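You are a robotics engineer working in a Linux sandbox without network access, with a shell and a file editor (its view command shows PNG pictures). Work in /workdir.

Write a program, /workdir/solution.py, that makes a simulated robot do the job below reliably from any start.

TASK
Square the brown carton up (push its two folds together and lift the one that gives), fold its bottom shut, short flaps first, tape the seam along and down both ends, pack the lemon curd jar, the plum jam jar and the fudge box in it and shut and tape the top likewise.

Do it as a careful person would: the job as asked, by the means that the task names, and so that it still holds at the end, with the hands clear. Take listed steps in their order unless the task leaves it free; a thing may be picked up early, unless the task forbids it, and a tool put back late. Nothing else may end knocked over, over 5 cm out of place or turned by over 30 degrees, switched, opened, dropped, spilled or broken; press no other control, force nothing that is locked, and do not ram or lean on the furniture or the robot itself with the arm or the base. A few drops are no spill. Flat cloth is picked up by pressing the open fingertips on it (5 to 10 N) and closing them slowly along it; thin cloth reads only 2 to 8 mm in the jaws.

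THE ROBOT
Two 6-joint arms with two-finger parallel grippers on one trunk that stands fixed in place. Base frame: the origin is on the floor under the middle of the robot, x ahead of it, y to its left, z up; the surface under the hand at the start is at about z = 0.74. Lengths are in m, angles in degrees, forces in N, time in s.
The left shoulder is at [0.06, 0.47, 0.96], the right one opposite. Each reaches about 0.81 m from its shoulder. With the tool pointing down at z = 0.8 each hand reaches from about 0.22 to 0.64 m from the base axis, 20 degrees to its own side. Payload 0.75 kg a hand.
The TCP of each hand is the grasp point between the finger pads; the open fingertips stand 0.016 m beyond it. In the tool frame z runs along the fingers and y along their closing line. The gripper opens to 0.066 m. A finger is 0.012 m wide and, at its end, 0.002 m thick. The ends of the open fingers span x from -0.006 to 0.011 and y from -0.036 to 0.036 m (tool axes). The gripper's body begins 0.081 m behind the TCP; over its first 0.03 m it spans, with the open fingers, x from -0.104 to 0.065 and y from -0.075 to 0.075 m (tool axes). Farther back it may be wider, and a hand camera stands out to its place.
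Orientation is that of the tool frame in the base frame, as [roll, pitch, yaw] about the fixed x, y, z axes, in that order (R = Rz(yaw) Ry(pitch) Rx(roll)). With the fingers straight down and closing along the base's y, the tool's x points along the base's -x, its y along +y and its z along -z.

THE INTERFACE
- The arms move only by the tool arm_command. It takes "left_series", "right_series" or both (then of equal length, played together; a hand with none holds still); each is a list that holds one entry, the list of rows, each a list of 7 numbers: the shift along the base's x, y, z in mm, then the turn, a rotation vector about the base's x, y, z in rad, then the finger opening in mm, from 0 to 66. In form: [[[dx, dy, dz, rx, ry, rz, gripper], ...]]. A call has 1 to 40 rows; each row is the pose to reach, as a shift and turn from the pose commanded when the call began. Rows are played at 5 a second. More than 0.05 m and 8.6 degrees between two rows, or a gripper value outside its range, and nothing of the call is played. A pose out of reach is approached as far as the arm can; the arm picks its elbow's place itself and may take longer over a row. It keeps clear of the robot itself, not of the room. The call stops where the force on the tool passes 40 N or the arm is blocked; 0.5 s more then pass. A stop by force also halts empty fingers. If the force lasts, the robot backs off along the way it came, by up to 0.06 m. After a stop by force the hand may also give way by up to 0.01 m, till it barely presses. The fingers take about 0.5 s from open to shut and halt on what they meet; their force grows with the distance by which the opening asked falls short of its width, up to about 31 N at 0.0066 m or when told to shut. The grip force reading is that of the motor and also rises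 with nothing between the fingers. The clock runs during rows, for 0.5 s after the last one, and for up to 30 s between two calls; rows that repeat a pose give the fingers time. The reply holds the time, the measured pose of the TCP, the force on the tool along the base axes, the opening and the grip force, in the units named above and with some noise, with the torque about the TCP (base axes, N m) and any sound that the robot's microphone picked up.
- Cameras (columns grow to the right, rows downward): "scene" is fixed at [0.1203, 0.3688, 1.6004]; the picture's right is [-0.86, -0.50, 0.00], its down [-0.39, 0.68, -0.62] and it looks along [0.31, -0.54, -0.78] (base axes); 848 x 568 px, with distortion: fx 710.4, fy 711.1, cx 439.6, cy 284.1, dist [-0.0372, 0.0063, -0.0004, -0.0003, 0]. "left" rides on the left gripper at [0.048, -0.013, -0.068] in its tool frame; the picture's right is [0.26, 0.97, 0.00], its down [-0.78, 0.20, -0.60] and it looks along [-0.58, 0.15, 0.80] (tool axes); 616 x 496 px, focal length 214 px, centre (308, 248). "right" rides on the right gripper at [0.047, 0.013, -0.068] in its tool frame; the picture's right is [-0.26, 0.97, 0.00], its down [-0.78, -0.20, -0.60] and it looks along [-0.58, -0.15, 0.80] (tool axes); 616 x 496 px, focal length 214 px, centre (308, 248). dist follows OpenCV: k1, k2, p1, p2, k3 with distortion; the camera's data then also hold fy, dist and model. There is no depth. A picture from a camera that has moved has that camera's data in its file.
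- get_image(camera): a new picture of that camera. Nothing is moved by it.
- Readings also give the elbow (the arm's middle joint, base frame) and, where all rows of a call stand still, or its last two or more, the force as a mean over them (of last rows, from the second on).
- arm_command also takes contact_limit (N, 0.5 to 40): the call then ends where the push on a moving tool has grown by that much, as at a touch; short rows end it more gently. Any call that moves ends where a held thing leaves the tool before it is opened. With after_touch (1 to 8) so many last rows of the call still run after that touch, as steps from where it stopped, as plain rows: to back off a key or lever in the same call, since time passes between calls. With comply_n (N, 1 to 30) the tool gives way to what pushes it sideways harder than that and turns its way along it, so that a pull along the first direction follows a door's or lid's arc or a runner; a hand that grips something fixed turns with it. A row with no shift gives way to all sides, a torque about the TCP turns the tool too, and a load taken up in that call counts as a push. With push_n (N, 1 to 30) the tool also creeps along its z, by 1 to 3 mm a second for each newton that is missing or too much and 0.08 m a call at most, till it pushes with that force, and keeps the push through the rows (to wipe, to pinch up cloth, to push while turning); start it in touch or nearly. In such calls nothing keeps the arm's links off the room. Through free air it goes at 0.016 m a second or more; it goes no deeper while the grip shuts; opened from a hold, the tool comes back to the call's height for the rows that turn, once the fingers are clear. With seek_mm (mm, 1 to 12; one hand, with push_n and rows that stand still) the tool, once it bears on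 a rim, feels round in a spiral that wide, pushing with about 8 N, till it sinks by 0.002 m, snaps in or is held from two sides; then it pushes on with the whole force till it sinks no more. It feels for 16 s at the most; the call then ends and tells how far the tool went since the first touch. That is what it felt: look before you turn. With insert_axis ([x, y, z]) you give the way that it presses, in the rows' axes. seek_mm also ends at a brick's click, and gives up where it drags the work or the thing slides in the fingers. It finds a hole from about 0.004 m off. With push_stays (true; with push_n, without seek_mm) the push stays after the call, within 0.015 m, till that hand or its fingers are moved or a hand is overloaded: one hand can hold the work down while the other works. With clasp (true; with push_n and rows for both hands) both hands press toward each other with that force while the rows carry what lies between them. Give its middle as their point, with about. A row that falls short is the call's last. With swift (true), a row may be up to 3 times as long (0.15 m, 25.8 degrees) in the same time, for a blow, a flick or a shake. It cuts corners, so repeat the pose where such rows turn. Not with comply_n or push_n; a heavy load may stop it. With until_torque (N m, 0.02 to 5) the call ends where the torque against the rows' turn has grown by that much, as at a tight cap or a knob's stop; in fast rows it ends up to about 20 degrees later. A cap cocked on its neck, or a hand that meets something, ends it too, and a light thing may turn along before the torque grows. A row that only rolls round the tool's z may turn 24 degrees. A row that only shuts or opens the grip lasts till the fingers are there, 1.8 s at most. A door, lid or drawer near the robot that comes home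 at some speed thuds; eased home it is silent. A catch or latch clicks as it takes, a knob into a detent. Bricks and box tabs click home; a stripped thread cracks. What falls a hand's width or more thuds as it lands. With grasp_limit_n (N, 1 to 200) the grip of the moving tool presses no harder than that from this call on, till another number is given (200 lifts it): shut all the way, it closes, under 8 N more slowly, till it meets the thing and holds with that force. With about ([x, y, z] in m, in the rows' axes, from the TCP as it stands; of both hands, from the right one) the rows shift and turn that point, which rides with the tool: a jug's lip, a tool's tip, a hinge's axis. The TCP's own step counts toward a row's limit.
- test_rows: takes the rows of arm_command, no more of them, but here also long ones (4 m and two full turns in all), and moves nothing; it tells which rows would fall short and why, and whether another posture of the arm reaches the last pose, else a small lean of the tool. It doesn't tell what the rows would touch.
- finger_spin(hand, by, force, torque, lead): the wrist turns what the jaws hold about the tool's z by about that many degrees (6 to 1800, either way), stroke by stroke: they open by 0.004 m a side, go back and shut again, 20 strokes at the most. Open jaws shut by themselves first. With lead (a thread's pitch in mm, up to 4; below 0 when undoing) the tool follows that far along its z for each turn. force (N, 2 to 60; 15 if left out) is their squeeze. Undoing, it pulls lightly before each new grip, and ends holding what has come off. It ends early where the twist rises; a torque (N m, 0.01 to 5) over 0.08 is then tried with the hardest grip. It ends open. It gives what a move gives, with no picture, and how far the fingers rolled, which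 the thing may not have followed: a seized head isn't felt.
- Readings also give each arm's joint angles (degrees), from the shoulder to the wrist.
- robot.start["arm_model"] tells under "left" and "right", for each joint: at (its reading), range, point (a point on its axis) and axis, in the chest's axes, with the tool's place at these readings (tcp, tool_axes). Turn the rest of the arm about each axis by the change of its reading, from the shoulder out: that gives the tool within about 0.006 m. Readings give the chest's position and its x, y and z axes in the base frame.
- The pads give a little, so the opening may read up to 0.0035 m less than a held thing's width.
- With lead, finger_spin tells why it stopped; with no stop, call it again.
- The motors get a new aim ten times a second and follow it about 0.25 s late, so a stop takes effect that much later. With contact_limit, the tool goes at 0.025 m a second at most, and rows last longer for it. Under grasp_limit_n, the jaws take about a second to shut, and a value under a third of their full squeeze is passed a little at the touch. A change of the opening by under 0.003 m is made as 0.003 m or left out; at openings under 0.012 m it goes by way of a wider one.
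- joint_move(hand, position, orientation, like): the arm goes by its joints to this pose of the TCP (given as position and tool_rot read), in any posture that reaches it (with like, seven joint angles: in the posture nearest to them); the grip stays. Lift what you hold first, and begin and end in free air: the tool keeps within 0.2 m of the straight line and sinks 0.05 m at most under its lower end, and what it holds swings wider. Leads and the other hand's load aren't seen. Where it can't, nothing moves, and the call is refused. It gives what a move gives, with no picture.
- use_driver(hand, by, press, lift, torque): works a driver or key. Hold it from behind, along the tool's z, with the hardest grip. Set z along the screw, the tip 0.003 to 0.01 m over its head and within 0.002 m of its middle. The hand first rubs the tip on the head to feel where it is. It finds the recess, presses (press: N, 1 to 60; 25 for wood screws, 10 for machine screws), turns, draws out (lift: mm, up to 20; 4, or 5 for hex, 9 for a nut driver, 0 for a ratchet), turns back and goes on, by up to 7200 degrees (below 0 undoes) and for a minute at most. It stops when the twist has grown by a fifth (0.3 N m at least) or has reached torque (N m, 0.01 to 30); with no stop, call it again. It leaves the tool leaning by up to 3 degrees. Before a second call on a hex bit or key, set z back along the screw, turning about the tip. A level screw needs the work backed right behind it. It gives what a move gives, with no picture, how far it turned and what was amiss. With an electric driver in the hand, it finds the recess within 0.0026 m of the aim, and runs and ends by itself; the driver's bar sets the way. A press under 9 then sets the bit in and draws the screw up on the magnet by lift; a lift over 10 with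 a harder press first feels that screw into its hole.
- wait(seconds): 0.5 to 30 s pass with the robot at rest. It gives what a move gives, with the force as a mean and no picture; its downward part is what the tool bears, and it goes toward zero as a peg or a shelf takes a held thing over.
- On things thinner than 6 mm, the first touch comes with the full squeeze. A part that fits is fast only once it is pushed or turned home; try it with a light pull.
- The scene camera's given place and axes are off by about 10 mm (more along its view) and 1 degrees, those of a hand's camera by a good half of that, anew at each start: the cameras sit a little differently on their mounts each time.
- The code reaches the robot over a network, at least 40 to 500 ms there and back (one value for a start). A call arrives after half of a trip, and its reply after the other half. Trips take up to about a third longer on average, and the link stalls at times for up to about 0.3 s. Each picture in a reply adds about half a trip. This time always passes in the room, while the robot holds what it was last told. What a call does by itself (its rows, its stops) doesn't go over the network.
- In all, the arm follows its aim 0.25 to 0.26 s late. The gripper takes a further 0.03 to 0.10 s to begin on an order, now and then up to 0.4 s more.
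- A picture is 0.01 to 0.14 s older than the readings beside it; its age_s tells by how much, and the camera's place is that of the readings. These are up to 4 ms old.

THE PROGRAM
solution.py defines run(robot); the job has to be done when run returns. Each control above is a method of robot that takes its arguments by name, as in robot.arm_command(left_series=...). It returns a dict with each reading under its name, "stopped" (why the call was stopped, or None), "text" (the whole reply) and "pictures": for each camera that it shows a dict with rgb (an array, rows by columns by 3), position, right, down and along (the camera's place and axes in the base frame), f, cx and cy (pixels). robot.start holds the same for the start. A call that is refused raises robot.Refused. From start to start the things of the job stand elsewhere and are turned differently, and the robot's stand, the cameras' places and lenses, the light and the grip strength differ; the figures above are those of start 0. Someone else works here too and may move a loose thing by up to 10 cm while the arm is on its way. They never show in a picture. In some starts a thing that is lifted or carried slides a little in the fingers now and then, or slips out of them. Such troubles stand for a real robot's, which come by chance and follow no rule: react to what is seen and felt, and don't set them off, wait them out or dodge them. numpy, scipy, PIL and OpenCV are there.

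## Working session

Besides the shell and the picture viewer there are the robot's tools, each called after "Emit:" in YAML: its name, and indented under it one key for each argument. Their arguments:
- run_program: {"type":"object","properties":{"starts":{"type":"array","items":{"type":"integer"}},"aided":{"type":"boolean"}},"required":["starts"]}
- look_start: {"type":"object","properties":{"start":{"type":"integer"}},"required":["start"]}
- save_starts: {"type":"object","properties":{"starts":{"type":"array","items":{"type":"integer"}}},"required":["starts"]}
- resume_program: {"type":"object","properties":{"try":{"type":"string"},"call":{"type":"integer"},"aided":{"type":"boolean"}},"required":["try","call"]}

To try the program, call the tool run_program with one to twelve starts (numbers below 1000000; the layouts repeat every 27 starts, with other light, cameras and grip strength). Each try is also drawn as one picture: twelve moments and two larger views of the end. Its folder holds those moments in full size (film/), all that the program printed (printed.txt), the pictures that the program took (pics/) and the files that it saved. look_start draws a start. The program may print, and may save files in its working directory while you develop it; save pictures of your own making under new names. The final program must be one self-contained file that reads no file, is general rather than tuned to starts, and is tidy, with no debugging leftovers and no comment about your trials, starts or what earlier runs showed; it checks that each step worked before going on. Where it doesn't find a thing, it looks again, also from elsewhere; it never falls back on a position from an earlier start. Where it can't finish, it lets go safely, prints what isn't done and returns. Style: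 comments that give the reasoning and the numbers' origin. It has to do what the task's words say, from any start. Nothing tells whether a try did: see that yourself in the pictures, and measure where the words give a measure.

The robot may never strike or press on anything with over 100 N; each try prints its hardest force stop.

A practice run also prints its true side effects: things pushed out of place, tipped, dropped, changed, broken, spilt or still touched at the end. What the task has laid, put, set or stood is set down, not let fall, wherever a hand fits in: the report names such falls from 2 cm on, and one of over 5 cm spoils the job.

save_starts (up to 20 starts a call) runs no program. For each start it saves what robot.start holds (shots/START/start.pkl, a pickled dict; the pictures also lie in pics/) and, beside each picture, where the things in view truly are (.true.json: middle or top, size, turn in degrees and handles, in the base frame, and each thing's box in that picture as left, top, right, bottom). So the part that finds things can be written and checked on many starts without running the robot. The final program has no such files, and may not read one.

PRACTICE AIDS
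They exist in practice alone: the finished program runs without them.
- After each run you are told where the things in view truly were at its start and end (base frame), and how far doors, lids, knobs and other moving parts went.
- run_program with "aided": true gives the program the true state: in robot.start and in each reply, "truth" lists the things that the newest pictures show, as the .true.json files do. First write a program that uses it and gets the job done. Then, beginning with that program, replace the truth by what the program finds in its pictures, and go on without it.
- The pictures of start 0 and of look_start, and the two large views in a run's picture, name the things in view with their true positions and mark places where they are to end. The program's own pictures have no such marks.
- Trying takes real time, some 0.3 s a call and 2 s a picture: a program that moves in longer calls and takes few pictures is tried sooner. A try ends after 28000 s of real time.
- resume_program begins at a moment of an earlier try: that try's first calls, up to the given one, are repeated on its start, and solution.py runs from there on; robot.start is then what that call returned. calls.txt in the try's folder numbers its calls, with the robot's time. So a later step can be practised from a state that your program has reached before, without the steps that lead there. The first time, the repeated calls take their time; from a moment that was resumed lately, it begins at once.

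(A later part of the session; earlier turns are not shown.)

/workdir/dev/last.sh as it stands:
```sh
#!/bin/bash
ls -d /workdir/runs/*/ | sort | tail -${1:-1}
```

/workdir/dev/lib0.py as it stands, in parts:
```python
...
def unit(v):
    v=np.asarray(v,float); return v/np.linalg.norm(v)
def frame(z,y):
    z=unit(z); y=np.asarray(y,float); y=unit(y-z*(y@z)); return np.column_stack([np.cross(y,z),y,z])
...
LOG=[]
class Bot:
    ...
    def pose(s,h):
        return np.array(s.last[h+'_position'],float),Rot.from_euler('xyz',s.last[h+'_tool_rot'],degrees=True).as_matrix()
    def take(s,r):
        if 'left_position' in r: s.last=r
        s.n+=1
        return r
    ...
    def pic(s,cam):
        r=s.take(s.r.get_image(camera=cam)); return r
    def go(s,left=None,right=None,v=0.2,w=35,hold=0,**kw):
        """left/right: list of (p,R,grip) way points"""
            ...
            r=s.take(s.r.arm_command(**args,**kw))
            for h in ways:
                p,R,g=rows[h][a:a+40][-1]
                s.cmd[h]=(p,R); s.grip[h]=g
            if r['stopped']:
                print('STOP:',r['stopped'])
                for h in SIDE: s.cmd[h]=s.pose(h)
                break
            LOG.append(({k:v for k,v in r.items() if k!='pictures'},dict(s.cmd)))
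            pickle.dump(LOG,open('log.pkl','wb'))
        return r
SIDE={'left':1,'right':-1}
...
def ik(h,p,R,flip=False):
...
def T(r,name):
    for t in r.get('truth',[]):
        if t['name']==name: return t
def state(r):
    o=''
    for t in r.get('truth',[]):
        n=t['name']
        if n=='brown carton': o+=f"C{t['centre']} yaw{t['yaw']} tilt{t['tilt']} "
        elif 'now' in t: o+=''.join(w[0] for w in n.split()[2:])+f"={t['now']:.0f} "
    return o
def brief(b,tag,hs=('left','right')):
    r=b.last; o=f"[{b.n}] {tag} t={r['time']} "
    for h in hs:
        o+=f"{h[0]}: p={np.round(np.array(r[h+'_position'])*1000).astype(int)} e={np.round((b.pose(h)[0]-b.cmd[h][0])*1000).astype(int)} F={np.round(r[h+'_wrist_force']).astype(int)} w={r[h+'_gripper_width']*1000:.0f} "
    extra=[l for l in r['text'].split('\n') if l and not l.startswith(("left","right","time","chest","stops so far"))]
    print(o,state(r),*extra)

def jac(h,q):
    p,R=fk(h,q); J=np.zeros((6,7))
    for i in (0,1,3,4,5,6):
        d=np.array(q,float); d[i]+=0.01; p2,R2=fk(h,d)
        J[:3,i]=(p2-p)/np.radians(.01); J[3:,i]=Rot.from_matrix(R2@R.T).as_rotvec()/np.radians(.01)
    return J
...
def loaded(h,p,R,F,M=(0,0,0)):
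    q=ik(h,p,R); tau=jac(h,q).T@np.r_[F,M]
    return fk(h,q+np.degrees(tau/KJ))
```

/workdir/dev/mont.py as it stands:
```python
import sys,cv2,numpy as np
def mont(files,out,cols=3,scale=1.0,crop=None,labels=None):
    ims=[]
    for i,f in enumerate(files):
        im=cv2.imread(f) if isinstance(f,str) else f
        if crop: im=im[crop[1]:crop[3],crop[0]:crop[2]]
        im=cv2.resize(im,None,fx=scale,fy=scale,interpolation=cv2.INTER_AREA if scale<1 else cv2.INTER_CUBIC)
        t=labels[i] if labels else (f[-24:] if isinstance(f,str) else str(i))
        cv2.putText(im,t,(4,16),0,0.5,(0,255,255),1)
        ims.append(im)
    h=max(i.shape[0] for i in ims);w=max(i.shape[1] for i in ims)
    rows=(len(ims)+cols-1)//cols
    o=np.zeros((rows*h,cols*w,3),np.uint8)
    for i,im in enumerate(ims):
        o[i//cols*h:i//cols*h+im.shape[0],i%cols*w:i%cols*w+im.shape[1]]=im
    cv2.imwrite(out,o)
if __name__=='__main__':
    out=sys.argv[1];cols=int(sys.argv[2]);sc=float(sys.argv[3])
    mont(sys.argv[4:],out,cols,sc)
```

```bash
cd /workdir; d=$(dev/last.sh); grep -v '^$' $d/printed.txt | cut -c1-190;  python3 dev/mont.py v/a.png 3 0.6 $(ls $d/pics/*.png | sed -n '5,12p')
cat > dev/fitk.py <<'E'
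import sys; sys.path.insert(0,'dev')
from lib0 import *
D=[]
for d in sys.argv[1:]:
  for r,cmd in pickle.load(open(d+'/log.pkl','rb')):
    for h in SIDE:
        q=np.array(r[h+'_joint angles']); qc=ik(h,*cmd[h],flip=q[5]<0)
        if qc is None: continue
        qm=ik(h,np.array(r[h+'_position']),Rot.from_euler('xyz',r[h+'_tool_rot'],degrees=True).as_matrix(),flip=q[5]<0)
        tau=-jac(h,q).T@np.r_[r[h+'_wrist_force'],r[h+'_moment']]
        D.append(np.r_[np.radians(qc-qm),tau,SIDE[h]])
D=np.array(D)
for s in (1,-1):
  E=D[D[:,-1]==s]
  for j in (0,1,3,4,5,6):
    k,c=np.polyfit(E[:,j],E[:,7+j],1); print(s,j,'K %.1f off %.2f res %.2f range %.2f..%.2f'%(k,c,np.std(E[:,7+j]-k*E[:,j]-c),E[:,7+j].min(),E[:,7+j].max()))
E
python3 dev/fitk.py $d
```

```text
[ 45.386   53.18     0.      64.3827   9.0287  56.1194 -53.2406] [   5.5702   28.5982    0.      121.4764   51.1533   36.4701 -124.1468]
[1] above t=4.1 l: p=[435  52 791] e=[-3  2  5] F=[ 1 -2  2] w=66 r: p=[ 408 -342  796] e=[-3  0  7] F=[2 0 3] w=66  C[0.43, -0.069, 0.742] yaw-94.0 tilt0 lw=2 lbf=0 bw=178 ltf=0 bbf=0 fbf=0
[2] down t=6.1 l: p=[436  51 760] e=[-3  2  3] F=[-1  1  4] w=66 r: p=[ 406 -343  762] e=[-5  0  6] F=[-3  0  5] w=66  C[0.43, -0.069, 0.742] yaw-94.0 tilt0 lw=2 lbf=0 bw=178 ltf=0 bbf=0 fbf
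[4] F 2 t=8.1 l: p=[439  46 760] e=[ 6 13  1] F=[-8 12  5] w=66 r: p=[ 408 -341  762] e=[ -3 -17   3] F=[-12 -11  14] w=65  C[0.43, -0.069, 0.742] yaw-94.0 tilt0 lw=2 ltf=0 lbf=0 bw=178 bbf=
[5] F 5 t=9.6 l: p=[440  45 760] e=[14 24 -2] F=[-2 10  4] w=66 r: p=[ 410 -333  764] e=[  2 -17   3] F=[ -4 -11   5] w=66  C[0.431, -0.067, 0.742] yaw-94.0 tilt0 lw=2 bw=178 ltf=0 lbf=0 bbf
[6] F 8 t=10.9 l: p=[440  44 760] e=[23 35 -6] F=[-6 19  7] w=66 r: p=[ 410 -333  764] e=[  4 -25   1] F=[ -5 -14   4] w=66  C[0.432, -0.068, 0.742] yaw-94.0 tilt0 lw=2 bw=178 ltf=0 lbf=0 bb
[7] F 11 t=12.3 l: p=[441  44 760] e=[32 47 -9] F=[-14  32   8] w=66 r: p=[ 411 -332  765] e=[  8 -31   0] F=[ -2 -16   2] w=66  C[0.434, -0.068, 0.743] yaw-93.0 tilt0 lw=2 bw=178 ltf=0 lbf=
[8] F 14 t=13.7 l: p=[442  41 760] e=[ 41  56 -13] F=[-8 30  5] w=66 r: p=[ 413 -334  766] e=[ 12 -41   0] F=[ -3 -21   4] w=66  C[0.435, -0.071, 0.743] yaw-93.0 tilt0 lw=2 bw=178 ltf=0 lbf=
[9] F 17 t=15.1 l: p=[442  39 760] e=[ 50  65 -16] F=[-6 33  6] w=66 r: p=[ 414 -335  767] e=[ 16 -50  -1] F=[ -2 -24   3] w=66  C[0.435, -0.073, 0.743] yaw-93.0 tilt1 lw=2 bw=178 ltf=0 lbf=
STOP: stopped in row 3 (right hand): the arm was blocked (hand on something outside); the commanded pose is now the measured one
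[10] F 20 t=16.4 l: p=[442  38 759] e=[0 0 0] F=[-2  1  0] w=66 r: p=[ 416 -337  766] e=[0 0 0] F=[ 2 -2  0] w=66  C[0.436, -0.073, 0.742] yaw-92.0 tilt0 lw=2 bw=178 ltf=0 lbf=-0 bbf=-0 ftf=
STOP: stopped in row 10 (right hand): the arm was blocked (hand on something outside); the commanded pose is now the measured one
[13] al 3 t=20.2 l: p=[446  37 759] e=[0 0 0] F=[-2  2  0] w=66 r: p=[ 416 -337  768] e=[0 0 0] F=[ 2 -2  0] w=66  C[0.445, -0.074, 0.742] yaw-90.0 tilt0 lw=2 rw=2 rbf=0 ltf=0 bw=178 lbf=-0 
STOP: stopped in row 10 (right hand): the arm was blocked (hand on something outside); the commanded pose is now the measured one
[14] al 6 t=23.2 l: p=[447  36 759] e=[0 0 0] F=[-2  2  0] w=66 r: p=[ 417 -337  774] e=[0 0 0] F=[3 0 1] w=66  C[0.446, -0.075, 0.742] yaw-90.0 tilt0 lw=2 rw=2 rbf=0 ltf=0 bw=178 lbf=-0 bbf
[15] al 10 t=26.0 l: p=[382 -34 773] e=[-2  3 -7] F=[-1  1 -2] w=66 r: p=[ 392 -278  787] e=[-4 -2 -7] F=[ 0  0 -5] w=66  C[0.426, -0.136, 0.742] yaw-81.0 tilt0 bbf=0 rbf=0 bw=178 lw=2 rw=2 
[16] al 15 t=27.1 l: p=[382 -35 774] e=[-2  3 -6] F=[ 0 -1 -2] w=66 r: p=[ 392 -275  799] e=[-3 -1 -7] F=[ 0 -1 -5] w=66  C[0.426, -0.136, 0.742] yaw-81.0 tilt0 bbf=0 rbf=0 bw=178 lw=2 rw=2 
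[17] off t=31.3 l: p=[425  27 759] e=[-13 -15   3] F=[-1 -4 -1] w=66 r: p=[ 400 -436  825] e=[-4  4 -5] F=[ 0  0 -5] w=66  C[0.426, -0.136, 0.742] yaw-81.0 tilt0 rbf=0 lw=2 ltf=0 rw=2 bbf=0 
[18] wait t=35.1 l: p=[434  37 759] e=[-3 -5  3] F=[-1 -1  1] w=66 r: p=[ 402 -436  826] e=[-2  4 -4] F=[ 4 -1 -3] w=66  C[0.426, -0.136, 0.742] yaw-81.0 tilt0 rbf=0 lw=2 ltf=0 rw=2 bbf=0 bw
1 0 K 70.2 off -0.42 res 0.40 range -1.62..9.09
1 1 K 154.5 off -0.10 res 0.68 range -2.47..1.59
1 3 K 379.5 off -0.61 res 1.50 range -8.18..0.94
1 4 K 67.0 off 0.87 res 0.61 range -0.33..4.28
1 5 K 96.5 off 0.68 res 1.04 range -6.04..0.31
1 6 K 9.3 off -0.04 res 0.11 range -0.10..0.92
-1 0 K 66.7 off -0.16 res 0.52 range -0.65..8.61
-1 1 K 101.1 off 0.01 res 0.62 range -1.82..2.81
-1 3 K 227.6 off -1.10 res 0.81 range -2.97..1.40
-1 4 K 32.7 off -0.07 res 0.36 range -0.31..2.15
-1 5 K 41.3 off 1.38 res 0.81 range -1.21..2.49
-1 6 K 3.1 off 0.02 res 0.07 range -0.25..0.05
```

```bash
cd /workdir; python3 - <<'E'
import json,numpy as np,pickle,collections
np.set_printoptions(precision=1,suppress=True)
acc=collections.defaultdict(list)
def add(T):
    if 'brown carton' not in T: return
    C=T['brown carton']
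    if C['tilt']: return
    # yaw from long baseline
    if 'brown carton back wall' not in T: return
    d=np.array(T['brown carton back wall']['pivot'])-C['centre']; u=np.array([d[0],d[1],0]);u/=np.linalg.norm(u); n=np.cross([0,0,1],u)
    o=np.array([*C['centre'][:2],0.74])
    for k,t in T.items():
        if 'carton' not in k or 'leaf' in k: continue
        for f in ('centre','pivot','top','handles'):
            if f in t:
                p=np.array(t[f]).reshape(-1,3)[0]-o; acc[k[12:],f].append([p@u,p@n,p[2]])
for s in range(27):
    T={}
    for c in ('scene','left','right'):
        for t in json.load(open(f'shots/{s}/pics/000_{c}.true.json'))['things']: T[t['name']]=t
    add(T)
for k in sorted(acc): print(k,len(acc[k]),np.mean(acc[k],0)*1000,np.std(acc[k],0)*1000)
# tilted states
L=pickle.load(open('runs/006_start1/log.pkl','rb')) if False else []
E
```

```text
('', 'centre') 25 [0. 0. 2.] [0. 0. 0.]
(' back bottom flap', 'centre') 25 [149.9 -86.3  11. ] [0.4 0.4 0. ]
(' back bottom flap', 'handles') 25 [ 183.9 -116.1   11. ] [0.5 0.4 0. ]
(' back bottom flap', 'pivot') 25 [150.  -48.1  11. ] [0.4 0.4 0. ]
(' back top flap', 'centre') 25 [149.9  86.4  11. ] [0.4 0.3 0. ]
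(' back top flap', 'handles') 25 [149.9 116.1  11. ] [0.3 0.3 0. ]
(' back top flap', 'pivot') 25 [149.9  48.2  11. ] [0.3 0.4 0. ]
(' back wall', 'centre') 25 [149.9   0.1  11. ] [0.3 0.3 0. ]
(' back wall', 'pivot') 25 [255.  -0.   9.] [0.4 0.  0. ]
(' front bottom flap', 'centre') 25 [  0.1 -86.4   2. ] [0.4 0.4 0. ]
(' front bottom flap', 'handles') 25 [ -33.8 -116.1    2. ] [0.4 0.3 0. ]
(' front bottom flap', 'pivot') 25 [  0.  -48.1   2. ] [0.4 0.3 0. ]
(' front top flap', 'centre') 25 [ 0.  86.3  2. ] [0.4 0.3 0. ]
(' front top flap', 'handles') 25 [  0.1 116.2   2. ] [0.4 0.3 0. ]
(' front top flap', 'pivot') 25 [-0.1 48.2  2. ] [0.4 0.3 0. ]
(' inside', 'top') 25 [  0. -42.  78.] [0.4 0.3 0. ]
(' left bottom flap', 'centre') 25 [-30.  -82.4   8. ] [0.5 0.4 0. ]
(' left bottom flap', 'handles') 25 [  -6.1 -112.1    9. ] [0.4 0.3 0. ]
(' left bottom flap', 'pivot') 25 [-30.  -44.2   8. ] [0.4 0.3 0. ]
(' left top flap', 'centre') 25 [-30.   82.5   8. ] [0.4 0.4 0. ]
(' left top flap', 'handles') 25 [-30.2 112.3   8. ] [0.4 0.3 0. ]
(' left top flap', 'pivot') 25 [-30.   44.3   8. ] [0.3 0.3 0. ]
(' left wall', 'centre') 25 [-30.   -0.1   8. ] [0.3 0.4 0. ]
(' left wall', 'pivot') 25 [45.  0.  9.] [0.3 0.3 0. ]
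(' right bottom flap', 'centre') 14 [180.1 -82.4   4. ] [0.5 0.4 0. ]
(' right bottom flap', 'handles') 14 [ 156.1 -112.3    4. ] [0.5 0.4 0. ]
(' right bottom flap', 'pivot') 14 [180.1 -44.2   4. ] [0.3 0.4 0. ]
(' right top flap', 'centre') 13 [180.2  82.4   4. ] [0.5 0.5 0. ]
(' right top flap', 'handles') 13 [180.1 112.2   4. ] [0.4 0.3 0. ]
(' right top flap', 'pivot') 13 [180.2  44.3   4. ] [0.5 0.4 0. ]
(' right wall', 'centre') 15 [180.3  -0.1   4. ] [0.4 0.4 0. ]
(' right wall', 'pivot') 15 [105.   0.   3.] [0.4 0.4 0. ]
```

```bash
cd /workdir; sed -i 's/^KJ=.*/KJ=np.array([68,140,1,250,40,55,5.])/' dev/lib0.py; cat > dev/e3.py <<'E'
def run(robot):
    b=Bot(robot)
    C=T(robot.start,'brown carton'); c=np.array(C['centre']); a=np.radians(C['yaw'])
    u=np.array([np.cos(a),np.sin(a),0]); Z=np.array([0,0,1.]); n=np.cross(Z,u); c[2]=0.74
    LF=c-0.105*u; H=c+0.105*u; RF=H+0.15*u
    th=np.radians(38)
    RL=frame(u*np.sin(th)-Z*np.cos(th),-Z)
    RR=frame(-u*np.sin(th)-Z*np.cos(th),Z)
    tipL=RL@[0.003,0,0.016]; tipR=RR@[0.003,0,0.016]
    pl=LF-0.012*u-tipL; pr=RF+0.016*u-tipR
    print(ik('left',pl,RL),ik('right',pr,RR))
    b.go(left=[(pl+0.15*Z,RL,0),(pl+0.03*Z,RL)],right=[(pr+0.15*Z,RR,0),(pr+0.03*Z,RR)]); brief(b,'above')
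    b.go(left=(pl-0.002*Z,RL),right=(pr-0.006*Z,RR),v=0.03); brief(b,f'down')
    zl=b.pose('left')[0][2]; zr=b.pose('right')[0][2]; print(zl,zr,pl,pr)
    b.pic('scene')
    pl[2]=zl+0.0007; pr[2]=zr+0.0062
    def servo(tl,tr,k=3):
        for i in range(k):
            b.go(left=(b.cmd['left'][0]+(tl-b.pose('left')[0]),RL),right=(b.cmd['right'][0]+(tr-b.pose('right')[0]),RR),v=0.03)
            print('   ',b.pose('left')[0]-tl,b.pose('right')[0]-tr)
    servo(pl+0.002*Z,pr+0.002*Z,2)
    pl=pl+0.010*u; pr=pr-0.012*u
    servo(pl,pr)
    b.pic('right'); b.pic('left')
    ol=b.cmd['left'][0]-b.pose('left')[0]; orr=b.cmd['right'][0]-b.pose('right')[0]; print(ol,orr)
    for F,up in ((3,0),(6,0),(8,0),(8,0.01),(8,0.02),(11,0.02),(14,0.02),(17,0.02),(19,0.02)):
        b.go(left=loaded('left',pl+ol*Z,RL,F*u),right=loaded('right',pr+orr*Z+up*Z,RR,-F*u),v=0.03); brief(b,f'F {F} {up}')
        if T(b.last,'brown carton left wall')['now']>4: break
    b.pic('right'); b.pic('left')
    for al in (10,15,20,30,45,60,75,85):
        t=pr+0.15*(u*(np.cos(np.radians(al))-1)+Z*np.sin(np.radians(al)))
        w=T(b.last,'brown carton left wall')['now']
        if w>4: F=5
        else: break
        b.go(left=loaded('left',pl,RL,F*u),right=loaded('right',t,RR,-F*unit(t-pl)),v=0.05); brief(b,f'al {al}')
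        if al in (30,60,85): b.pic('scene')
    b.go(left=(pl,RL),right=(t+0.03*u,RR),v=0.05); brief(b,f'off')
    b.go(left=(pl,RL),right=(t+0.12*u+0.02*Z,RR),v=0.05); brief(b,f'off')
    b.take(robot.wait(seconds=3)); brief(b,'wait')
    b.pic('scene')
    print('\n'*1500)
E
cat dev/lib0.py dev/e3.py > solution.py
```

```text
(no output)
```

Emit:
run_program:
  starts: [1]
  aided: true

```text
start 1: the program ran to its end; ended at 41 s after 33 calls; force stops 0; side effects: none; picture: runs/008_start1/film.png
truly, at the start (base frame, m): brown carton middle [0.43, -0.069, 0.742], turned -94.0 degrees; lemon curd jar middle [0.292, 0.128, 0.772], turned 56.0 degrees; brown carton inside top [0.388, -0.065, 0.818], turned -94.0 degrees; plum jam jar middle [0.575, 0.067, 0.772], turned -2.0 degrees; fudge box middle [0.52, 0.192, 0.757], turned 19.0 degrees; brown carton back bottom flap middle [0.333, -0.212, 0.751], turned to 0.0 degrees (shut 90.0, open 0.0); brown carton front bottom flap middle [0.344, -0.062, 0.742], turned to 0.0 degrees (shut 90.0, open 0.0); brown carton back wall middle [0.419, -0.218, 0.751], turned to 178.0 degrees (shut 90.0, open 0.0); brown carton left bottom flap middle [0.35, -0.032, 0.748], turned to 0.0 degrees (shut 90.0, open 0.0); brown carton left wall middle [0.432, -0.039, 0.748], turned to 2.0 degrees (shut 90.0, open 0.0); brown carton back top flap middle [0.505, -0.225, 0.751], turned to 0.0 degrees (shut 90.0, open 0.0); brown carton front top flap middle [0.516, -0.075, 0.742], turned to 0.0 degrees (shut 90.0, open 0.0); brown carton left top flap middle [0.515, -0.045, 0.748], turned to 0.0 degrees (shut 90.0, open 0.0); red tape gun middle [0.464, -0.499, 0.769], turned 31.0 degrees
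truly, at the end (base frame, m): brown carton middle [0.428, -0.065, 0.742], turned -94.0 degrees; lemon curd jar middle [0.292, 0.128, 0.772], turned 56.0 degrees; brown carton inside top [0.386, -0.062, 0.818], turned -94.0 degrees; plum jam jar middle [0.575, 0.067, 0.772], turned -2.0 degrees; fudge box middle [0.52, 0.192, 0.757], turned 19.0 degrees; brown carton left wall middle [0.431, -0.025, 0.781], turned to 28.2 degrees (shut 90.0, open 0.0); brown carton left top flap middle [0.514, -0.031, 0.781], turned to 0.0 degrees (shut 90.0, open 0.0); brown carton left bottom flap middle [0.349, -0.019, 0.781], turned to 0.0 degrees (shut 90.0, open 0.0); brown carton front bottom flap middle [0.342, -0.059, 0.742], turned to 0.0 degrees (shut 90.0, open 0.0); brown carton back wall middle [0.419, -0.197, 0.816], turned to 151.8 degrees (shut 90.0, open 0.0); brown carton right wall middle [0.416, -0.236, 0.777], turned to 28.2 degrees (shut 90.0, open 0.0); brown carton back bottom flap middle [0.333, -0.19, 0.816], turned to 0.0 degrees (shut 90.0, open 0.0); brown carton back top flap middle [0.505, -0.203, 0.816], turned to 0.0 degrees (shut 90.0, open 0.0); brown carton right bottom flap middle [0.334, -0.23, 0.777], turned to -0.0 degrees (shut 90.0, open 0.0); brown carton right top flap middle [0.498, -0.242, 0.777], turned to -0.0 degrees (shut 90.0, open 0.0); red tape gun middle [0.464, -0.499, 0.769], turned 31.0 degrees
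truly, parts that move: brown carton back bottom flap turns from 90 (shut) to 0 (open) degrees: 0 at the start, 0 to 0 on the way, 0 at the end; brown carton front bottom flap turns from 90 (shut) to 0 (open) degrees: 0 at the start, 0 to 0 on the way, 0 at the end; brown carton back wall turns from 90 (shut) to 0 (open) degrees: 178 at the start, 96.4 to 178 on the way, 151.8 at the end; brown carton left bottom flap turns from 90 (shut) to 0 (open) degrees: 0 at the start, 0 to 0 on the way, 0 at the end; brown carton left wall turns from 90 (shut) to 0 (open) degrees: 2 at the start, 2 to 83.6 on the way, 28.2 at the end; brown carton back top flap turns from 90 (shut) to 0 (open) degrees: 0 at the start, 0 to 0 on the way, 0 at the end; brown carton front top flap turns from 90 (shut) to 0 (open) degrees: 0 at the start, 0 to 0.1 on the way, 0.1 at the end; brown carton left top flap turns from 90 (shut) to 0 (open) degrees: 0 at the start, 0 to 0 on the way, 0 at the end
[-2 -5  6] w=0  C[0.428, -0.065, 0.742] yaw-95.0 tilt0 lw=72 rw=72 ltf=0 lbf=0 bw=108 rbf=-0 rtf=-0 bbf=0 btf=0 fbf=0 
[28] al 85 t=31.4 l: p=[440  50 754] e=[10 17 -5] F=[3 2 0] w=0 r: p=[ 421 -199  912] e=[ 3 -7  6] F=[-4 -5  6] w=0  C[0.428, -0.065, 0.743] yaw-95.0 tilt0 lw=83 rw=83 ltf=0 lbf=0 bw=97 rbf=-0 rtf=-0 bbf=0 btf=0 fbf=0 
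[30] off t=33.4 l: p=[440  50 754] e=[-2  3  0] F=[ 4 -2  2] w=0 r: p=[ 423 -232  904] e=[ 1 -1 -5] F=[ 6  1 -3] w=0  C[0.429, -0.065, 0.742] yaw-94.0 tilt0 lw=70 rw=70 ltf=0 lbf=0 bw=110 rbf=-0 bbf=0 ftf=0 btf=0 fbf=0 
[31] off t=36.2 l: p=[440  50 754] e=[-2  3  0] F=[ 4 -2  2] w=0 r: p=[ 416 -321  926] e=[ 0  0 -3] F=[ 7  0 -3] w=0  C[0.428, -0.065, 0.742] yaw-94.0 tilt0 lw=28 ltf=0 lbf=0 ftf=0 fbf=0 bw=152 rw=28 btf=0 bbf=0 rbf=-0 
[32] wait t=40.0 l: p=[440  50 754] e=[-2  3  0] F=[ 3 -3  1] w=0 r: p=[ 415 -321  927] e=[-1  0 -2] F=[ 5  1 -2] w=0  C[0.428, -0.065, 0.742] yaw-94.0 tilt0 lw=28 ltf=0 lbf=0 ftf=0 fbf=0 bw=152 rw=28 bbf=0 btf=0 rbf=-0
```

```bash
cd /workdir; d=$(dev/last.sh); grep -v '^$' $d/printed.txt | cut -c1-170;  python3 dev/mont.py v/a.png 3 0.7 $(ls $d/pics/*.png | sed -n '5,12p')
```

```text
[36.6066 48.7636  0.     83.731  55.4641 39.0189 -9.3969] [ -0.3363  32.8425   0.     121.1128  63.1784  43.5093 -50.4727]
[1] above t=2.7 l: p=[439  57 788] e=[-3 -1  5] F=[ 0 -1  2] w=0 r: p=[ 414 -349  791] e=[0 1 8] F=[2 0 3] w=0  C[0.43, -0.069, 0.742] yaw-94.0 tilt0 lw=2 bw=178 ltf=0 lb
[2] down t=4.7 l: p=[436  59 754] e=[-6  2  3] F=[-5  3  7] w=0 r: p=[ 410 -348  754] e=[-4  1  7] F=[-6 -1 10] w=0  C[0.43, -0.069, 0.742] yaw-94.0 tilt0 lw=2 bw=178 lbf
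0.754 0.7535 [0.4418 0.0573 0.7526] [ 0.4134 -0.3494  0.7526]
    [-0.002  -0.0005 -0.0027] [-0.0025 -0.     -0.0076]
    [ 0.0021  0.0028 -0.0024] [-0.0023 -0.     -0.0045]
    [0.0012 0.0013 0.0014] [ 0.0001 -0.0008  0.0007]
    [0.0007 0.0003 0.0004] [ 0.0008 -0.0008  0.001 ]
    [ 0.0005 -0.0005  0.    ] [ 0.002  -0.0004  0.0015]
[ 0.0033 -0.005  -0.0001] [0.0059 0.0009 0.002 ]
[11] F 3 0 t=12.7 l: p=[438  47 754] e=[ 4  8 -3] F=[ 6 -2  1] w=0 r: p=[ 410 -337  760] e=[-2 -6 -3] F=[ 5 -3  0] w=0  C[0.43, -0.067, 0.742] yaw-94.0 tilt0 lw=2 rw=2 rb
[12] F 6 0 t=13.9 l: p=[438  47 754] e=[11 17 -6] F=[2 5 2] w=0 r: p=[ 410 -336  761] e=[  0 -12  -3] F=[ 4 -6 -2] w=0  C[0.43, -0.067, 0.742] yaw-94.0 tilt0 lw=2 rw=2 rb
[13] F 8 0 t=15.1 l: p=[439  47 754] e=[16 22 -8] F=[3 6 1] w=0 r: p=[ 409 -336  761] e=[  0 -16  -4] F=[ 5 -9 -1] w=0  C[0.43, -0.067, 0.742] yaw-94.0 tilt0 lw=2 rw=2 rb
[14] F 8 0.01 t=16.2 l: p=[439  47 754] e=[16 22 -8] F=[3 6 0] w=0 r: p=[ 410 -336  771] e=[  1 -15  -4] F=[ 4 -8 -7] w=0  C[0.43, -0.067, 0.744] yaw-94.0 tilt1 lw=2 rw=2
[15] F 8 0.02 t=17.4 l: p=[438  47 754] e=[16 22 -8] F=[3 5 1] w=0 r: p=[ 411 -335  780] e=[  2 -15  -4] F=[ 5 -7 -6] w=0  C[0.431, -0.067, 0.747] yaw-94.0 tilt3 lw=2 rw=
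[16] F 11 0.02 t=18.6 l: p=[438  47 754] e=[ 23  30 -10] F=[ 4  7 -1] w=0 r: p=[ 410 -334  782] e=[  3 -21  -4] F=[  5 -11  -6] w=0  C[0.43, -0.067, 0.746] yaw-94.0 tilt2
[19] al 10 t=20.8 l: p=[437  47 754] e=[ 8 14 -5] F=[5 1 0] w=0 r: p=[ 408 -334  783] e=[-2 -9 -4] F=[ 2 -4 -6] w=0  C[0.43, -0.067, 0.742] yaw-94.0 tilt0 lw=10 rw=10 rbf
[20] al 15 t=22.0 l: p=[437  47 754] e=[ 8 14 -5] F=[5 1 1] w=0 r: p=[ 410 -333  795] e=[ -1 -11  -5] F=[ 3 -4 -6] w=0  C[0.431, -0.067, 0.746] yaw-94.0 tilt3 lw=9 rw=9 r
[21] al 20 t=23.1 l: p=[437  47 754] e=[ 8 14 -5] F=[6 1 0] w=0 r: p=[ 410 -331  807] e=[ -1 -13  -5] F=[ 1 -6 -5] w=0  C[0.431, -0.067, 0.75] yaw-94.0 tilt4 lw=9 rw=9 rb
[22] al 30 t=24.5 l: p=[440  50 754] e=[10 17 -5] F=[3 4 1] w=0 r: p=[ 410 -323  829] e=[ -1 -16  -6] F=[ 0 -7 -4] w=0  C[0.43, -0.063, 0.756] yaw-95.0 tilt8 lw=9 rw=9 lt
[24] al 45 t=26.5 l: p=[442  52 754] e=[12 19 -5] F=[4 3 2] w=0 r: p=[ 411 -295  859] e=[ -2 -11  -7] F=[ 0 -4 -4] w=0  C[0.427, -0.062, 0.744] yaw-96.0 tilt1 lw=38 rw=38
[25] al 60 t=28.1 l: p=[440  50 754] e=[10 17 -5] F=[4 3 0] w=0 r: p=[ 416 -265  885] e=[  2 -12  -3] F=[-1 -6 -1] w=0  C[0.427, -0.065, 0.742] yaw-95.0 tilt0 lw=56 rw=56
[27] al 75 t=30.1 l: p=[440  50 754] e=[10 17 -5] F=[4 4 1] w=0 r: p=[ 419 -226  905] e=[ 3 -8  3] F=[-2 -5  6] w=0  C[0.428, -0.065, 0.742] yaw-95.0 tilt0 lw=72 rw=72 lt
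[28] al 85 t=31.4 l: p=[440  50 754] e=[10 17 -5] F=[3 2 0] w=0 r: p=[ 421 -199  912] e=[ 3 -7  6] F=[-4 -5  6] w=0  C[0.428, -0.065, 0.743] yaw-95.0 tilt0 lw=83 rw=83 lt
[30] off t=33.4 l: p=[440  50 754] e=[-2  3  0] F=[ 4 -2  2] w=0 r: p=[ 423 -232  904] e=[ 1 -1 -5] F=[ 6  1 -3] w=0  C[0.429, -0.065, 0.742] yaw-94.0 tilt0 lw=70 rw=70 l
[31] off t=36.2 l: p=[440  50 754] e=[-2  3  0] F=[ 4 -2  2] w=0 r: p=[ 416 -321  926] e=[ 0  0 -3] F=[ 7  0 -3] w=0  C[0.428, -0.065, 0.742] yaw-94.0 tilt0 lw=28 ltf=0 l
[32] wait t=40.0 l: p=[440  50 754] e=[-2  3  0] F=[ 3 -3  1] w=0 r: p=[ 415 -321  927] e=[-1  0 -2] F=[ 5  1 -2] w=0  C[0.428, -0.065, 0.742] yaw-94.0 tilt0 lw=28 ltf=0 
```

```bash
cd /workdir; cat > dev/harness.py <<'E'

# ---------------- practice harness (not part of the final program) ----------------
import pickle as _pk, builtins as _bi, traceback as _tb, os as _os
_out=open('out.txt','w',buffering=1)
def print(*a,**k): _bi.print(*a,file=_out,**k)
def _pack(r):
    r=dict(r)
    if 'pictures' in r: r['pictures']={c:dict(p,rgb=cv2.imencode('.png',p['rgb'],[cv2.IMWRITE_PNG_COMPRESSION,1])[1]) for c,p in r['pictures'].items()}
    return r
def _unpack(r):
    r=dict(r)
    if 'pictures' in r: r['pictures']={c:dict(p,rgb=cv2.imdecode(p['rgb'],1)) for c,p in r['pictures'].items()}
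    return r
def _load(d):
    L=[]
    with open(d+'/rec.pkl','rb') as f:
        while True:
            try: L.append(_pk.load(f))
            except EOFError: return L
def _same(a,b):
    if isinstance(a,dict): return a.keys()==b.keys() and all(_same(a[k],b[k]) for k in a)
    if isinstance(a,(str,bool)) or a is None: return a==b
    return np.shape(a)==np.shape(b) and np.allclose(a,b,atol=0.05)
class _Rec:
    def __init__(s,robot,resume):
        s.r=robot; s.Refused=robot.Refused; s.f=open('rec.pkl','wb'); s.n=0; s.old=[]
        s.start=robot.start
        if resume:
            s.old=_load('/workdir/runs/'+resume[0])[:resume[1]+1]; s.start=_unpack(s.old[0][2])
        _pk.dump(('start',{},_pack(s.start)),s.f)
    def __getattr__(s,name):
        def call(**kw):
            s.n+=1
            if s.n<len(s.old):
                nm,k,r=s.old[s.n]
                if nm!=name: raise RuntimeError(f'replay differs at call {s.n}: {nm} / {name}')
                if not _same(k,kw): print(f'!! replay args differ at call {s.n}')
                _pk.dump((nm,k,r),s.f); s.f.flush()
                if s.n==len(s.old)-1: print('======== live from here')
                return _unpack(r)
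            try: r=getattr(s.r,name)(**kw)
            except s.Refused as e:
                s.n-=1; print('REFUSED',name,e); raise
            _pk.dump((name,kw,_pack(r)),s.f); s.f.flush()
            return r
        return call
_run=run
def run(robot):
    global REC
    REC=_Rec(robot,RESUME)
    try: _run(REC)
    except Exception: print(_tb.format_exc()); _bi.print(_tb.format_exc()[-600:])
E
cat > dev/mk.sh <<'E'
#!/bin/bash
# mk.sh "files" [try call]
cd /workdir
( cat $1; if [ -n "$2" ]; then echo "RESUME=('$2',$3)"; else echo "RESUME=None"; fi; cat dev/harness.py ) > solution.py
python3 -m py_compile solution.py
E
chmod +x dev/mk.sh
python3 - <<'E'
s=open('dev/lib0.py').read()
s=s.replace("""            LOG.append(({k:v for k,v in r.items() if k!='pictures'},dict(s.cmd)))
            pickle.dump(LOG,open('log.pkl','wb'))""","""            LOG.append(({k:v for k,v in r.items() if k!='pictures'},dict(s.cmd)))
            pickle.dump(LOG,open('log.pkl','wb'))""")
s=s.replace("""elif 'now' in t: o+=''.join(w[0] for w in n.split()[2:])+f"={t['now']:.0f} \"""","""elif 'now' in t and (abs(t['now'])>1) and 'back wall' not in n: o+=''.join(w[0] for w in n.split()[2:])+f"={t['now']:.0f} \"""")
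open('dev/lib0.py','w').write(s)
E
cat > dev/e3.py <<'E'
Z=np.array([0,0,1.])
def alpha(b):
    for n in ('left','right'):
        t=T(b.last,f'brown carton {n} wall')
        if t: return t['now']
    return 180-T(b.last,'brown carton back wall')['now']
def square(b):
    C=T(b.last,'brown carton'); c=np.array(C['centre']); a=np.radians(C['yaw'])
    u=np.array([np.cos(a),np.sin(a),0]); n=np.cross(Z,u); c[2]=0.74
    LF=c-0.105*u; H=c+0.105*u; RF=H+0.15*u
    th=np.radians(38)
    RL=frame(u*np.sin(th)-Z*np.cos(th),-Z)
    RR=frame(-u*np.sin(th)-Z*np.cos(th),Z)
    tipL=RL@[0.003,0,0.016]; tipR=RR@[0.003,0,0.016]
    pl=LF-0.012*u-tipL; pr=RF+0.016*u-tipR
    b.go(left=[(pl+0.15*Z,RL,0),(pl+0.03*Z,RL)],right=[(pr+0.15*Z,RR,0),(pr+0.03*Z,RR)]); brief(b,'above')
    b.go(left=(pl-0.002*Z,RL),right=(pr-0.006*Z,RR),v=0.03); brief(b,f'down')
    zl=b.pose('left')[0][2]; zr=b.pose('right')[0][2]
    b.pic('scene')
    pl[2]=zl+0.0007; pr[2]=zr+0.0062
    def servo(tl,tr,k=3):
        for i in range(k):
            b.go(left=(b.cmd['left'][0]+(tl-b.pose('left')[0]),RL),right=(b.cmd['right'][0]+(tr-b.pose('right')[0]),RR),v=0.03)
    servo(pl+0.002*Z,pr+0.002*Z,2)
    pl=pl+0.010*u; pr=pr-0.012*u
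    servo(pl,pr)
    ol=b.cmd['left'][0]-b.pose('left')[0]; orr=b.cmd['right'][0]-b.pose('right')[0]
    for F,up in ((8,0),(8,0.02),(11,0.02),(14,0.02),(17,0.02),(19,0.02)):
        b.go(left=loaded('left',pl+ol*Z,RL,F*u),right=loaded('right',pr+orr*Z+up*Z,RR,-F*u),v=0.03); brief(b,f'F {F} {up}')
        if alpha(b)>4: break
    arc=lambda al: pr+0.15*(u*(np.cos(np.radians(al))-1)+Z*np.sin(np.radians(al)))
    for al,F in ((15,11),(30,8),(45,6),(60,5),(70,5)):
        t=arc(al)
        b.go(left=loaded('left',pl,RL,F*u),right=loaded('right',t,RR,-F*unit(t-pl)),v=0.05); brief(b,f'al {al}')
    b.go(left=loaded('left',pl,RL,2*u),right=loaded('right',t,RR,-6*Z-2*u),v=0.05); brief(b,f'press')
    b.go(left=[(pl-0.02*u+0.03*Z,RL),(pl-0.03*u+0.08*Z,RL),(pl-0.15*u+0.25*Z,RL)]); brief(b,f'left off')
    for al in (80,90,100,110,120):
        t=arc(al); b.go(right=loaded('right',t,RR,-6*unit(t-arc(0)+0.15*u)),v=0.05); brief(b,f'al {al}')
    b.pic('scene')
    b.go(right=(t+0.05*Z+0.05*u,RR),v=0.05); brief(b,'off')
    b.go(right=(t+0.09*Z+0.1*u,RR),v=0.05); brief(b,'off')
    b.take(b.r.wait(seconds=10)); brief(b,'wait')
    b.pic('scene')
def run(robot):
    b=Bot(robot); square(b)
E
dev/mk.sh "dev/lib0.py dev/e3.py"
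```

```text
(no output)
```

Emit:
run_program:
  starts: [1]
  aided: true

```text
start 1: the program ran to its end; ended at 50 s after 28 calls; force stops 0; side effects: none; picture: runs/009_start1/film.png
truly, at the start (base frame, m): brown carton middle [0.43, -0.069, 0.742], turned -94.0 degrees; lemon curd jar middle [0.292, 0.128, 0.772], turned 56.0 degrees; brown carton inside top [0.388, -0.065, 0.818], turned -94.0 degrees; plum jam jar middle [0.575, 0.067, 0.772], turned -2.0 degrees; fudge box middle [0.52, 0.192, 0.757], turned 19.0 degrees; brown carton back bottom flap middle [0.333, -0.212, 0.751], turned to 0.0 degrees (shut 90.0, open 0.0); brown carton front bottom flap middle [0.344, -0.062, 0.742], turned to 0.0 degrees (shut 90.0, open 0.0); brown carton back wall middle [0.419, -0.218, 0.751], turned to 178.0 degrees (shut 90.0, open 0.0); brown carton left bottom flap middle [0.35, -0.032, 0.748], turned to 0.0 degrees (shut 90.0, open 0.0); brown carton left wall middle [0.432, -0.039, 0.748], turned to 2.0 degrees (shut 90.0, open 0.0); brown carton back top flap middle [0.505, -0.225, 0.751], turned to 0.0 degrees (shut 90.0, open 0.0); brown carton front top flap middle [0.516, -0.075, 0.742], turned to 0.0 degrees (shut 90.0, open 0.0); brown carton left top flap middle [0.515, -0.045, 0.748], turned to 0.0 degrees (shut 90.0, open 0.0); red tape gun middle [0.464, -0.499, 0.769], turned 31.0 degrees
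truly, at the end (base frame, m): brown carton middle [0.418, 0.01, 0.775], turned -94.0 degrees; lemon curd jar middle [0.292, 0.128, 0.772], turned 56.0 degrees; brown carton inside top [0.374, -0.012, 0.848], turned -94.0 degrees; plum jam jar middle [0.58, 0.071, 0.772], turned -2.0 degrees; fudge box middle [0.52, 0.192, 0.757], turned 19.0 degrees; brown carton back wall middle [0.407, -0.141, 0.781], turned to 160.6 degrees (shut 90.0, open 0.0); brown carton back top flap middle [0.493, -0.147, 0.781], turned to 0.0 degrees (shut 90.0, open 0.0); brown carton back bottom flap middle [0.321, -0.135, 0.781], turned to -0.0 degrees (shut 90.0, open 0.0); brown carton left wall middle [0.42, 0.033, 0.814], turned to 19.4 degrees (shut 90.0, open 0.0); brown carton left top flap middle [0.502, 0.028, 0.814], turned to 0.1 degrees (shut 90.0, open 0.0); brown carton left bottom flap middle [0.337, 0.039, 0.814], turned to 0.0 degrees (shut 90.0, open 0.0); brown carton front top flap middle [0.504, 0.003, 0.776], turned to 0.7 degrees (shut 90.0, open 0.0); brown carton front bottom flap middle [0.332, 0.016, 0.776], turned to 1.1 degrees (shut 90.0, open 0.0); red tape gun middle [0.464, -0.499, 0.769], turned 31.0 degrees
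truly, parts that move: brown carton back bottom flap turns from 90 (shut) to 0 (open) degrees: 0 at the start, 0 to 0 on the way, -0 at the end; brown carton front bottom flap turns from 90 (shut) to 0 (open) degrees: 0 at the start, 0 to 1.1 on the way, 1.1 at the end; brown carton back wall turns from 90 (shut) to 0 (open) degrees: 178 at the start, 112.3 to 178 on the way, 160.6 at the end; brown carton left bottom flap turns from 90 (shut) to 0 (open) degrees: 0 at the start, 0 to 0 on the way, 0 at the end; brown carton left wall turns from 90 (shut) to 0 (open) degrees: 2 at the start, 2 to 67.7 on the way, 19.4 at the end; brown carton back top flap turns from 90 (shut) to 0 (open) degrees: 0 at the start, 0 to 0 on the way, 0 at the end; brown carton front top flap turns from 90 (shut) to 0 (open) degrees: 0 at the start, 0 to 0.7 on the way, 0.7 at the end; brown carton left top flap turns from 90 (shut) to 0 (open) degrees: 0 at the start, 0 to 0.1 on the way, 0.1 at the end
```

```bash
cd /workdir; d=$(dev/last.sh); cut -c1-190 $d/out.txt;  python3 dev/mont.py v/a.png 2 0.8 $(ls $d/pics/*.png | tail -2)
```

```text
[1] above t=2.8 l: p=[439  57 788] e=[-3 -1  5] F=[ 1 -1  2] w=0 r: p=[ 414 -349  791] e=[0 0 8] F=[2 0 3] w=0  C[0.43, -0.069, 0.742] yaw-94.0 tilt0 lw=2 
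[2] down t=4.7 l: p=[436  59 754] e=[-6  2  3] F=[-8  6  9] w=0 r: p=[ 410 -348  753] e=[-4  1  7] F=[-4  0  8] w=0  C[0.43, -0.069, 0.742] yaw-94.0 tilt0 lw=2 
[9] F 8 0 t=12.7 l: p=[442  47 755] e=[19 22 -4] F=[8 1 1] w=0 r: p=[ 409 -336  760] e=[  1 -16  -4] F=[ 5 -8  0] w=0  C[0.43, -0.067, 0.742] yaw-94.0 tilt0 lw=2 
[10] F 8 0.02 t=14.2 l: p=[442  47 755] e=[19 22 -4] F=[8 4 1] w=0 r: p=[ 410 -335  780] e=[  1 -15  -5] F=[ 4 -7 -6] w=0  C[0.43, -0.067, 0.747] yaw-94.0 tilt3 lw=2 
[11] F 11 0.02 t=15.4 l: p=[441  47 755] e=[26 30 -7] F=[9 4 0] w=0 r: p=[ 409 -334  781] e=[  3 -20  -5] F=[  6 -10  -5] w=0  C[0.429, -0.067, 0.743] yaw-94.0 tilt1 lw=7 
[12] al 15 t=16.6 l: p=[441  47 755] e=[26 30 -9] F=[ 8  5 -1] w=0 r: p=[ 409 -330  796] e=[  3 -21  -5] F=[  3 -10  -5] w=0  C[0.429, -0.067, 0.742] yaw-94.0 tilt0 lw=15 
[13] al 30 t=18.2 l: p=[441  48 755] e=[18 22 -7] F=[5 3 1] w=0 r: p=[ 409 -315  831] e=[  0 -14  -5] F=[-2 -7 -3] w=0  C[0.428, -0.067, 0.742] yaw-94.0 tilt0 lw=29 
[14] al 45 t=19.7 l: p=[439  48 754] e=[12 17 -6] F=[3 5 0] w=0 r: p=[ 411 -294  861] e=[  0 -12  -5] F=[ 0 -6 -3] w=0  C[0.429, -0.066, 0.742] yaw-94.0 tilt0 lw=42 
[15] al 60 t=21.3 l: p=[439  48 754] e=[ 9 15 -5] F=[2 2 0] w=0 r: p=[ 416 -266  886] e=[  2 -12  -3] F=[-2 -7  2] w=0  C[0.428, -0.066, 0.742] yaw-93.0 tilt0 lw=57 
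[16] al 70 t=22.7 l: p=[439  48 754] e=[ 9 15 -5] F=[2 2 0] w=0 r: p=[ 418 -240  900] e=[  3 -10   2] F=[-3 -7  6] w=0  C[0.429, -0.067, 0.743] yaw-92.0 tilt0 lw=68 
[17] press t=23.9 l: p=[439  49 754] e=[ 2  7 -2] F=[ 6 -2  2] w=0 r: p=[ 418 -242  899] e=[ 3 -5  8] F=[-2 -6 11] w=0  C[0.429, -0.067, 0.742] yaw-92.0 tilt0 lw=67 
[18] left off t=26.4 l: p=[449 197 993] e=[ -3   0 -11] F=[ 0  0 -4] w=0 r: p=[ 415 -238  896] e=[-1 -1  4] F=[ 0 -1  2] w=0  C[0.418, 0.01, 0.775] yaw-94.0 tilt19 lw=19 fbf=1 
[19] al 80 t=27.9 l: p=[449 198 994] e=[ -3   1 -11] F=[ 2 -1 -4] w=0 r: p=[ 415 -216  898] e=[-4 -1  2] F=[-5 -3  1] w=0  C[0.418, 0.01, 0.775] yaw-94.0 tilt19 lw=19 fbf=1 
[20] al 90 t=29.3 l: p=[449 198 994] e=[ -3   1 -10] F=[ 1 -1 -4] w=0 r: p=[ 417 -193  900] e=[-5 -2  2] F=[-6 -2  1] w=0  C[0.418, 0.01, 0.775] yaw-94.0 tilt19 lw=19 fbf=1 
[21] al 100 t=30.7 l: p=[449 198 995] e=[ -3   1 -10] F=[ 1  0 -4] w=0 r: p=[ 420 -170  895] e=[-5 -2  1] F=[-5 -4  1] w=0  C[0.418, 0.01, 0.775] yaw-94.0 tilt19 lw=19 fbf=1 
[22] al 110 t=32.1 l: p=[449 197 995] e=[-3  0 -9] F=[ 1 -1 -3] w=0 r: p=[ 423 -147  888] e=[-5 -3  1] F=[-6 -4  2] w=0  C[0.418, 0.01, 0.775] yaw-94.0 tilt19 lw=19 fbf=1 
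[23] al 120 t=33.4 l: p=[449 197 996] e=[-2  0 -9] F=[ 2 -1 -3] w=0 r: p=[ 427 -126  875] e=[-5 -3  0] F=[-5 -4  2] w=0  C[0.418, 0.01, 0.775] yaw-94.0 tilt19 lw=19 fbf=1 
[25] off t=36.2 l: p=[449 197 997] e=[-2  0 -8] F=[ 1  0 -4] w=0 r: p=[ 427 -162  931] e=[ 1  1 -8] F=[ 7  3 -3] w=0  C[0.418, 0.01, 0.775] yaw-94.0 tilt19 lw=19 fbf=1 
[26] off t=38.4 l: p=[450 197 997] e=[-2  0 -7] F=[ 2 -1 -2] w=0 r: p=[ 425 -210  974] e=[ 2  2 -5] F=[ 8  4 -2] w=0  C[0.418, 0.01, 0.775] yaw-94.0 tilt19 lw=19 fbf=1 
[27] wait t=49.2 l: p=[450 198 999] e=[-2  1 -6] F=[ 2  0 -2] w=0 r: p=[ 424 -211  975] e=[ 1  2 -4] F=[ 5  2 -2] w=0  C[0.418, 0.01, 0.775] yaw-94.0 tilt19 lw=19 fbf=1 
```

```bash
cd /workdir; python3 - <<'E'
s=open('dev/e3.py').read()
i=s.index("    for al,F in ((15,11)")
s=s[:i]+'''    for al,F in ((15,11),(30,8),(45,6),(60,5),(75,4),(86,3)):
        t=arc(al)
        b.go(left=loaded('left',pl,RL,F*u),right=loaded('right',t,RR,-F*unit(t-pl)),v=0.05); brief(b,f'al {al}')
    b.go(left=loaded('left',pl,RL,2*u),right=loaded('right',t,RR,-4*Z-3*u),v=0.05); brief(b,f'press')
    b.go(left=[(pl-0.02*u+0.01*Z,RL)],v=0.03); brief(b,f'left off')
    b.go(left=[(pl-0.04*u+0.1*Z,RL),(pl-0.15*u+0.25*Z,RL)]); brief(b,f'left off')
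    for al in (95,105,115,125):
        t=arc(al); b.go(right=loaded('right',t,RR,-4*unit(t-arc(0)+0.15*u)-2*u),v=0.05); brief(b,f'al {al}')
    b.pic('scene')
    for al in (115,100,85,70,55):
        t=arc(al); b.go(right=(t+0.02*unit(t-arc(0)+0.15*u)*(al<110),RR),v=0.05); brief(b,f'back {al}')
    b.go(right=(t+0.05*Z+0.05*u,RR),v=0.05); brief(b,'off')
    b.take(b.r.wait(seconds=10)); brief(b,'wait')
    b.pic('scene')
def run(robot):
    b=Bot(robot); square(b)
'''
open('dev/e3.py','w').write(s)
E
dev/mk.sh "dev/lib0.py dev/e3.py"
```

```text
(no output)
```

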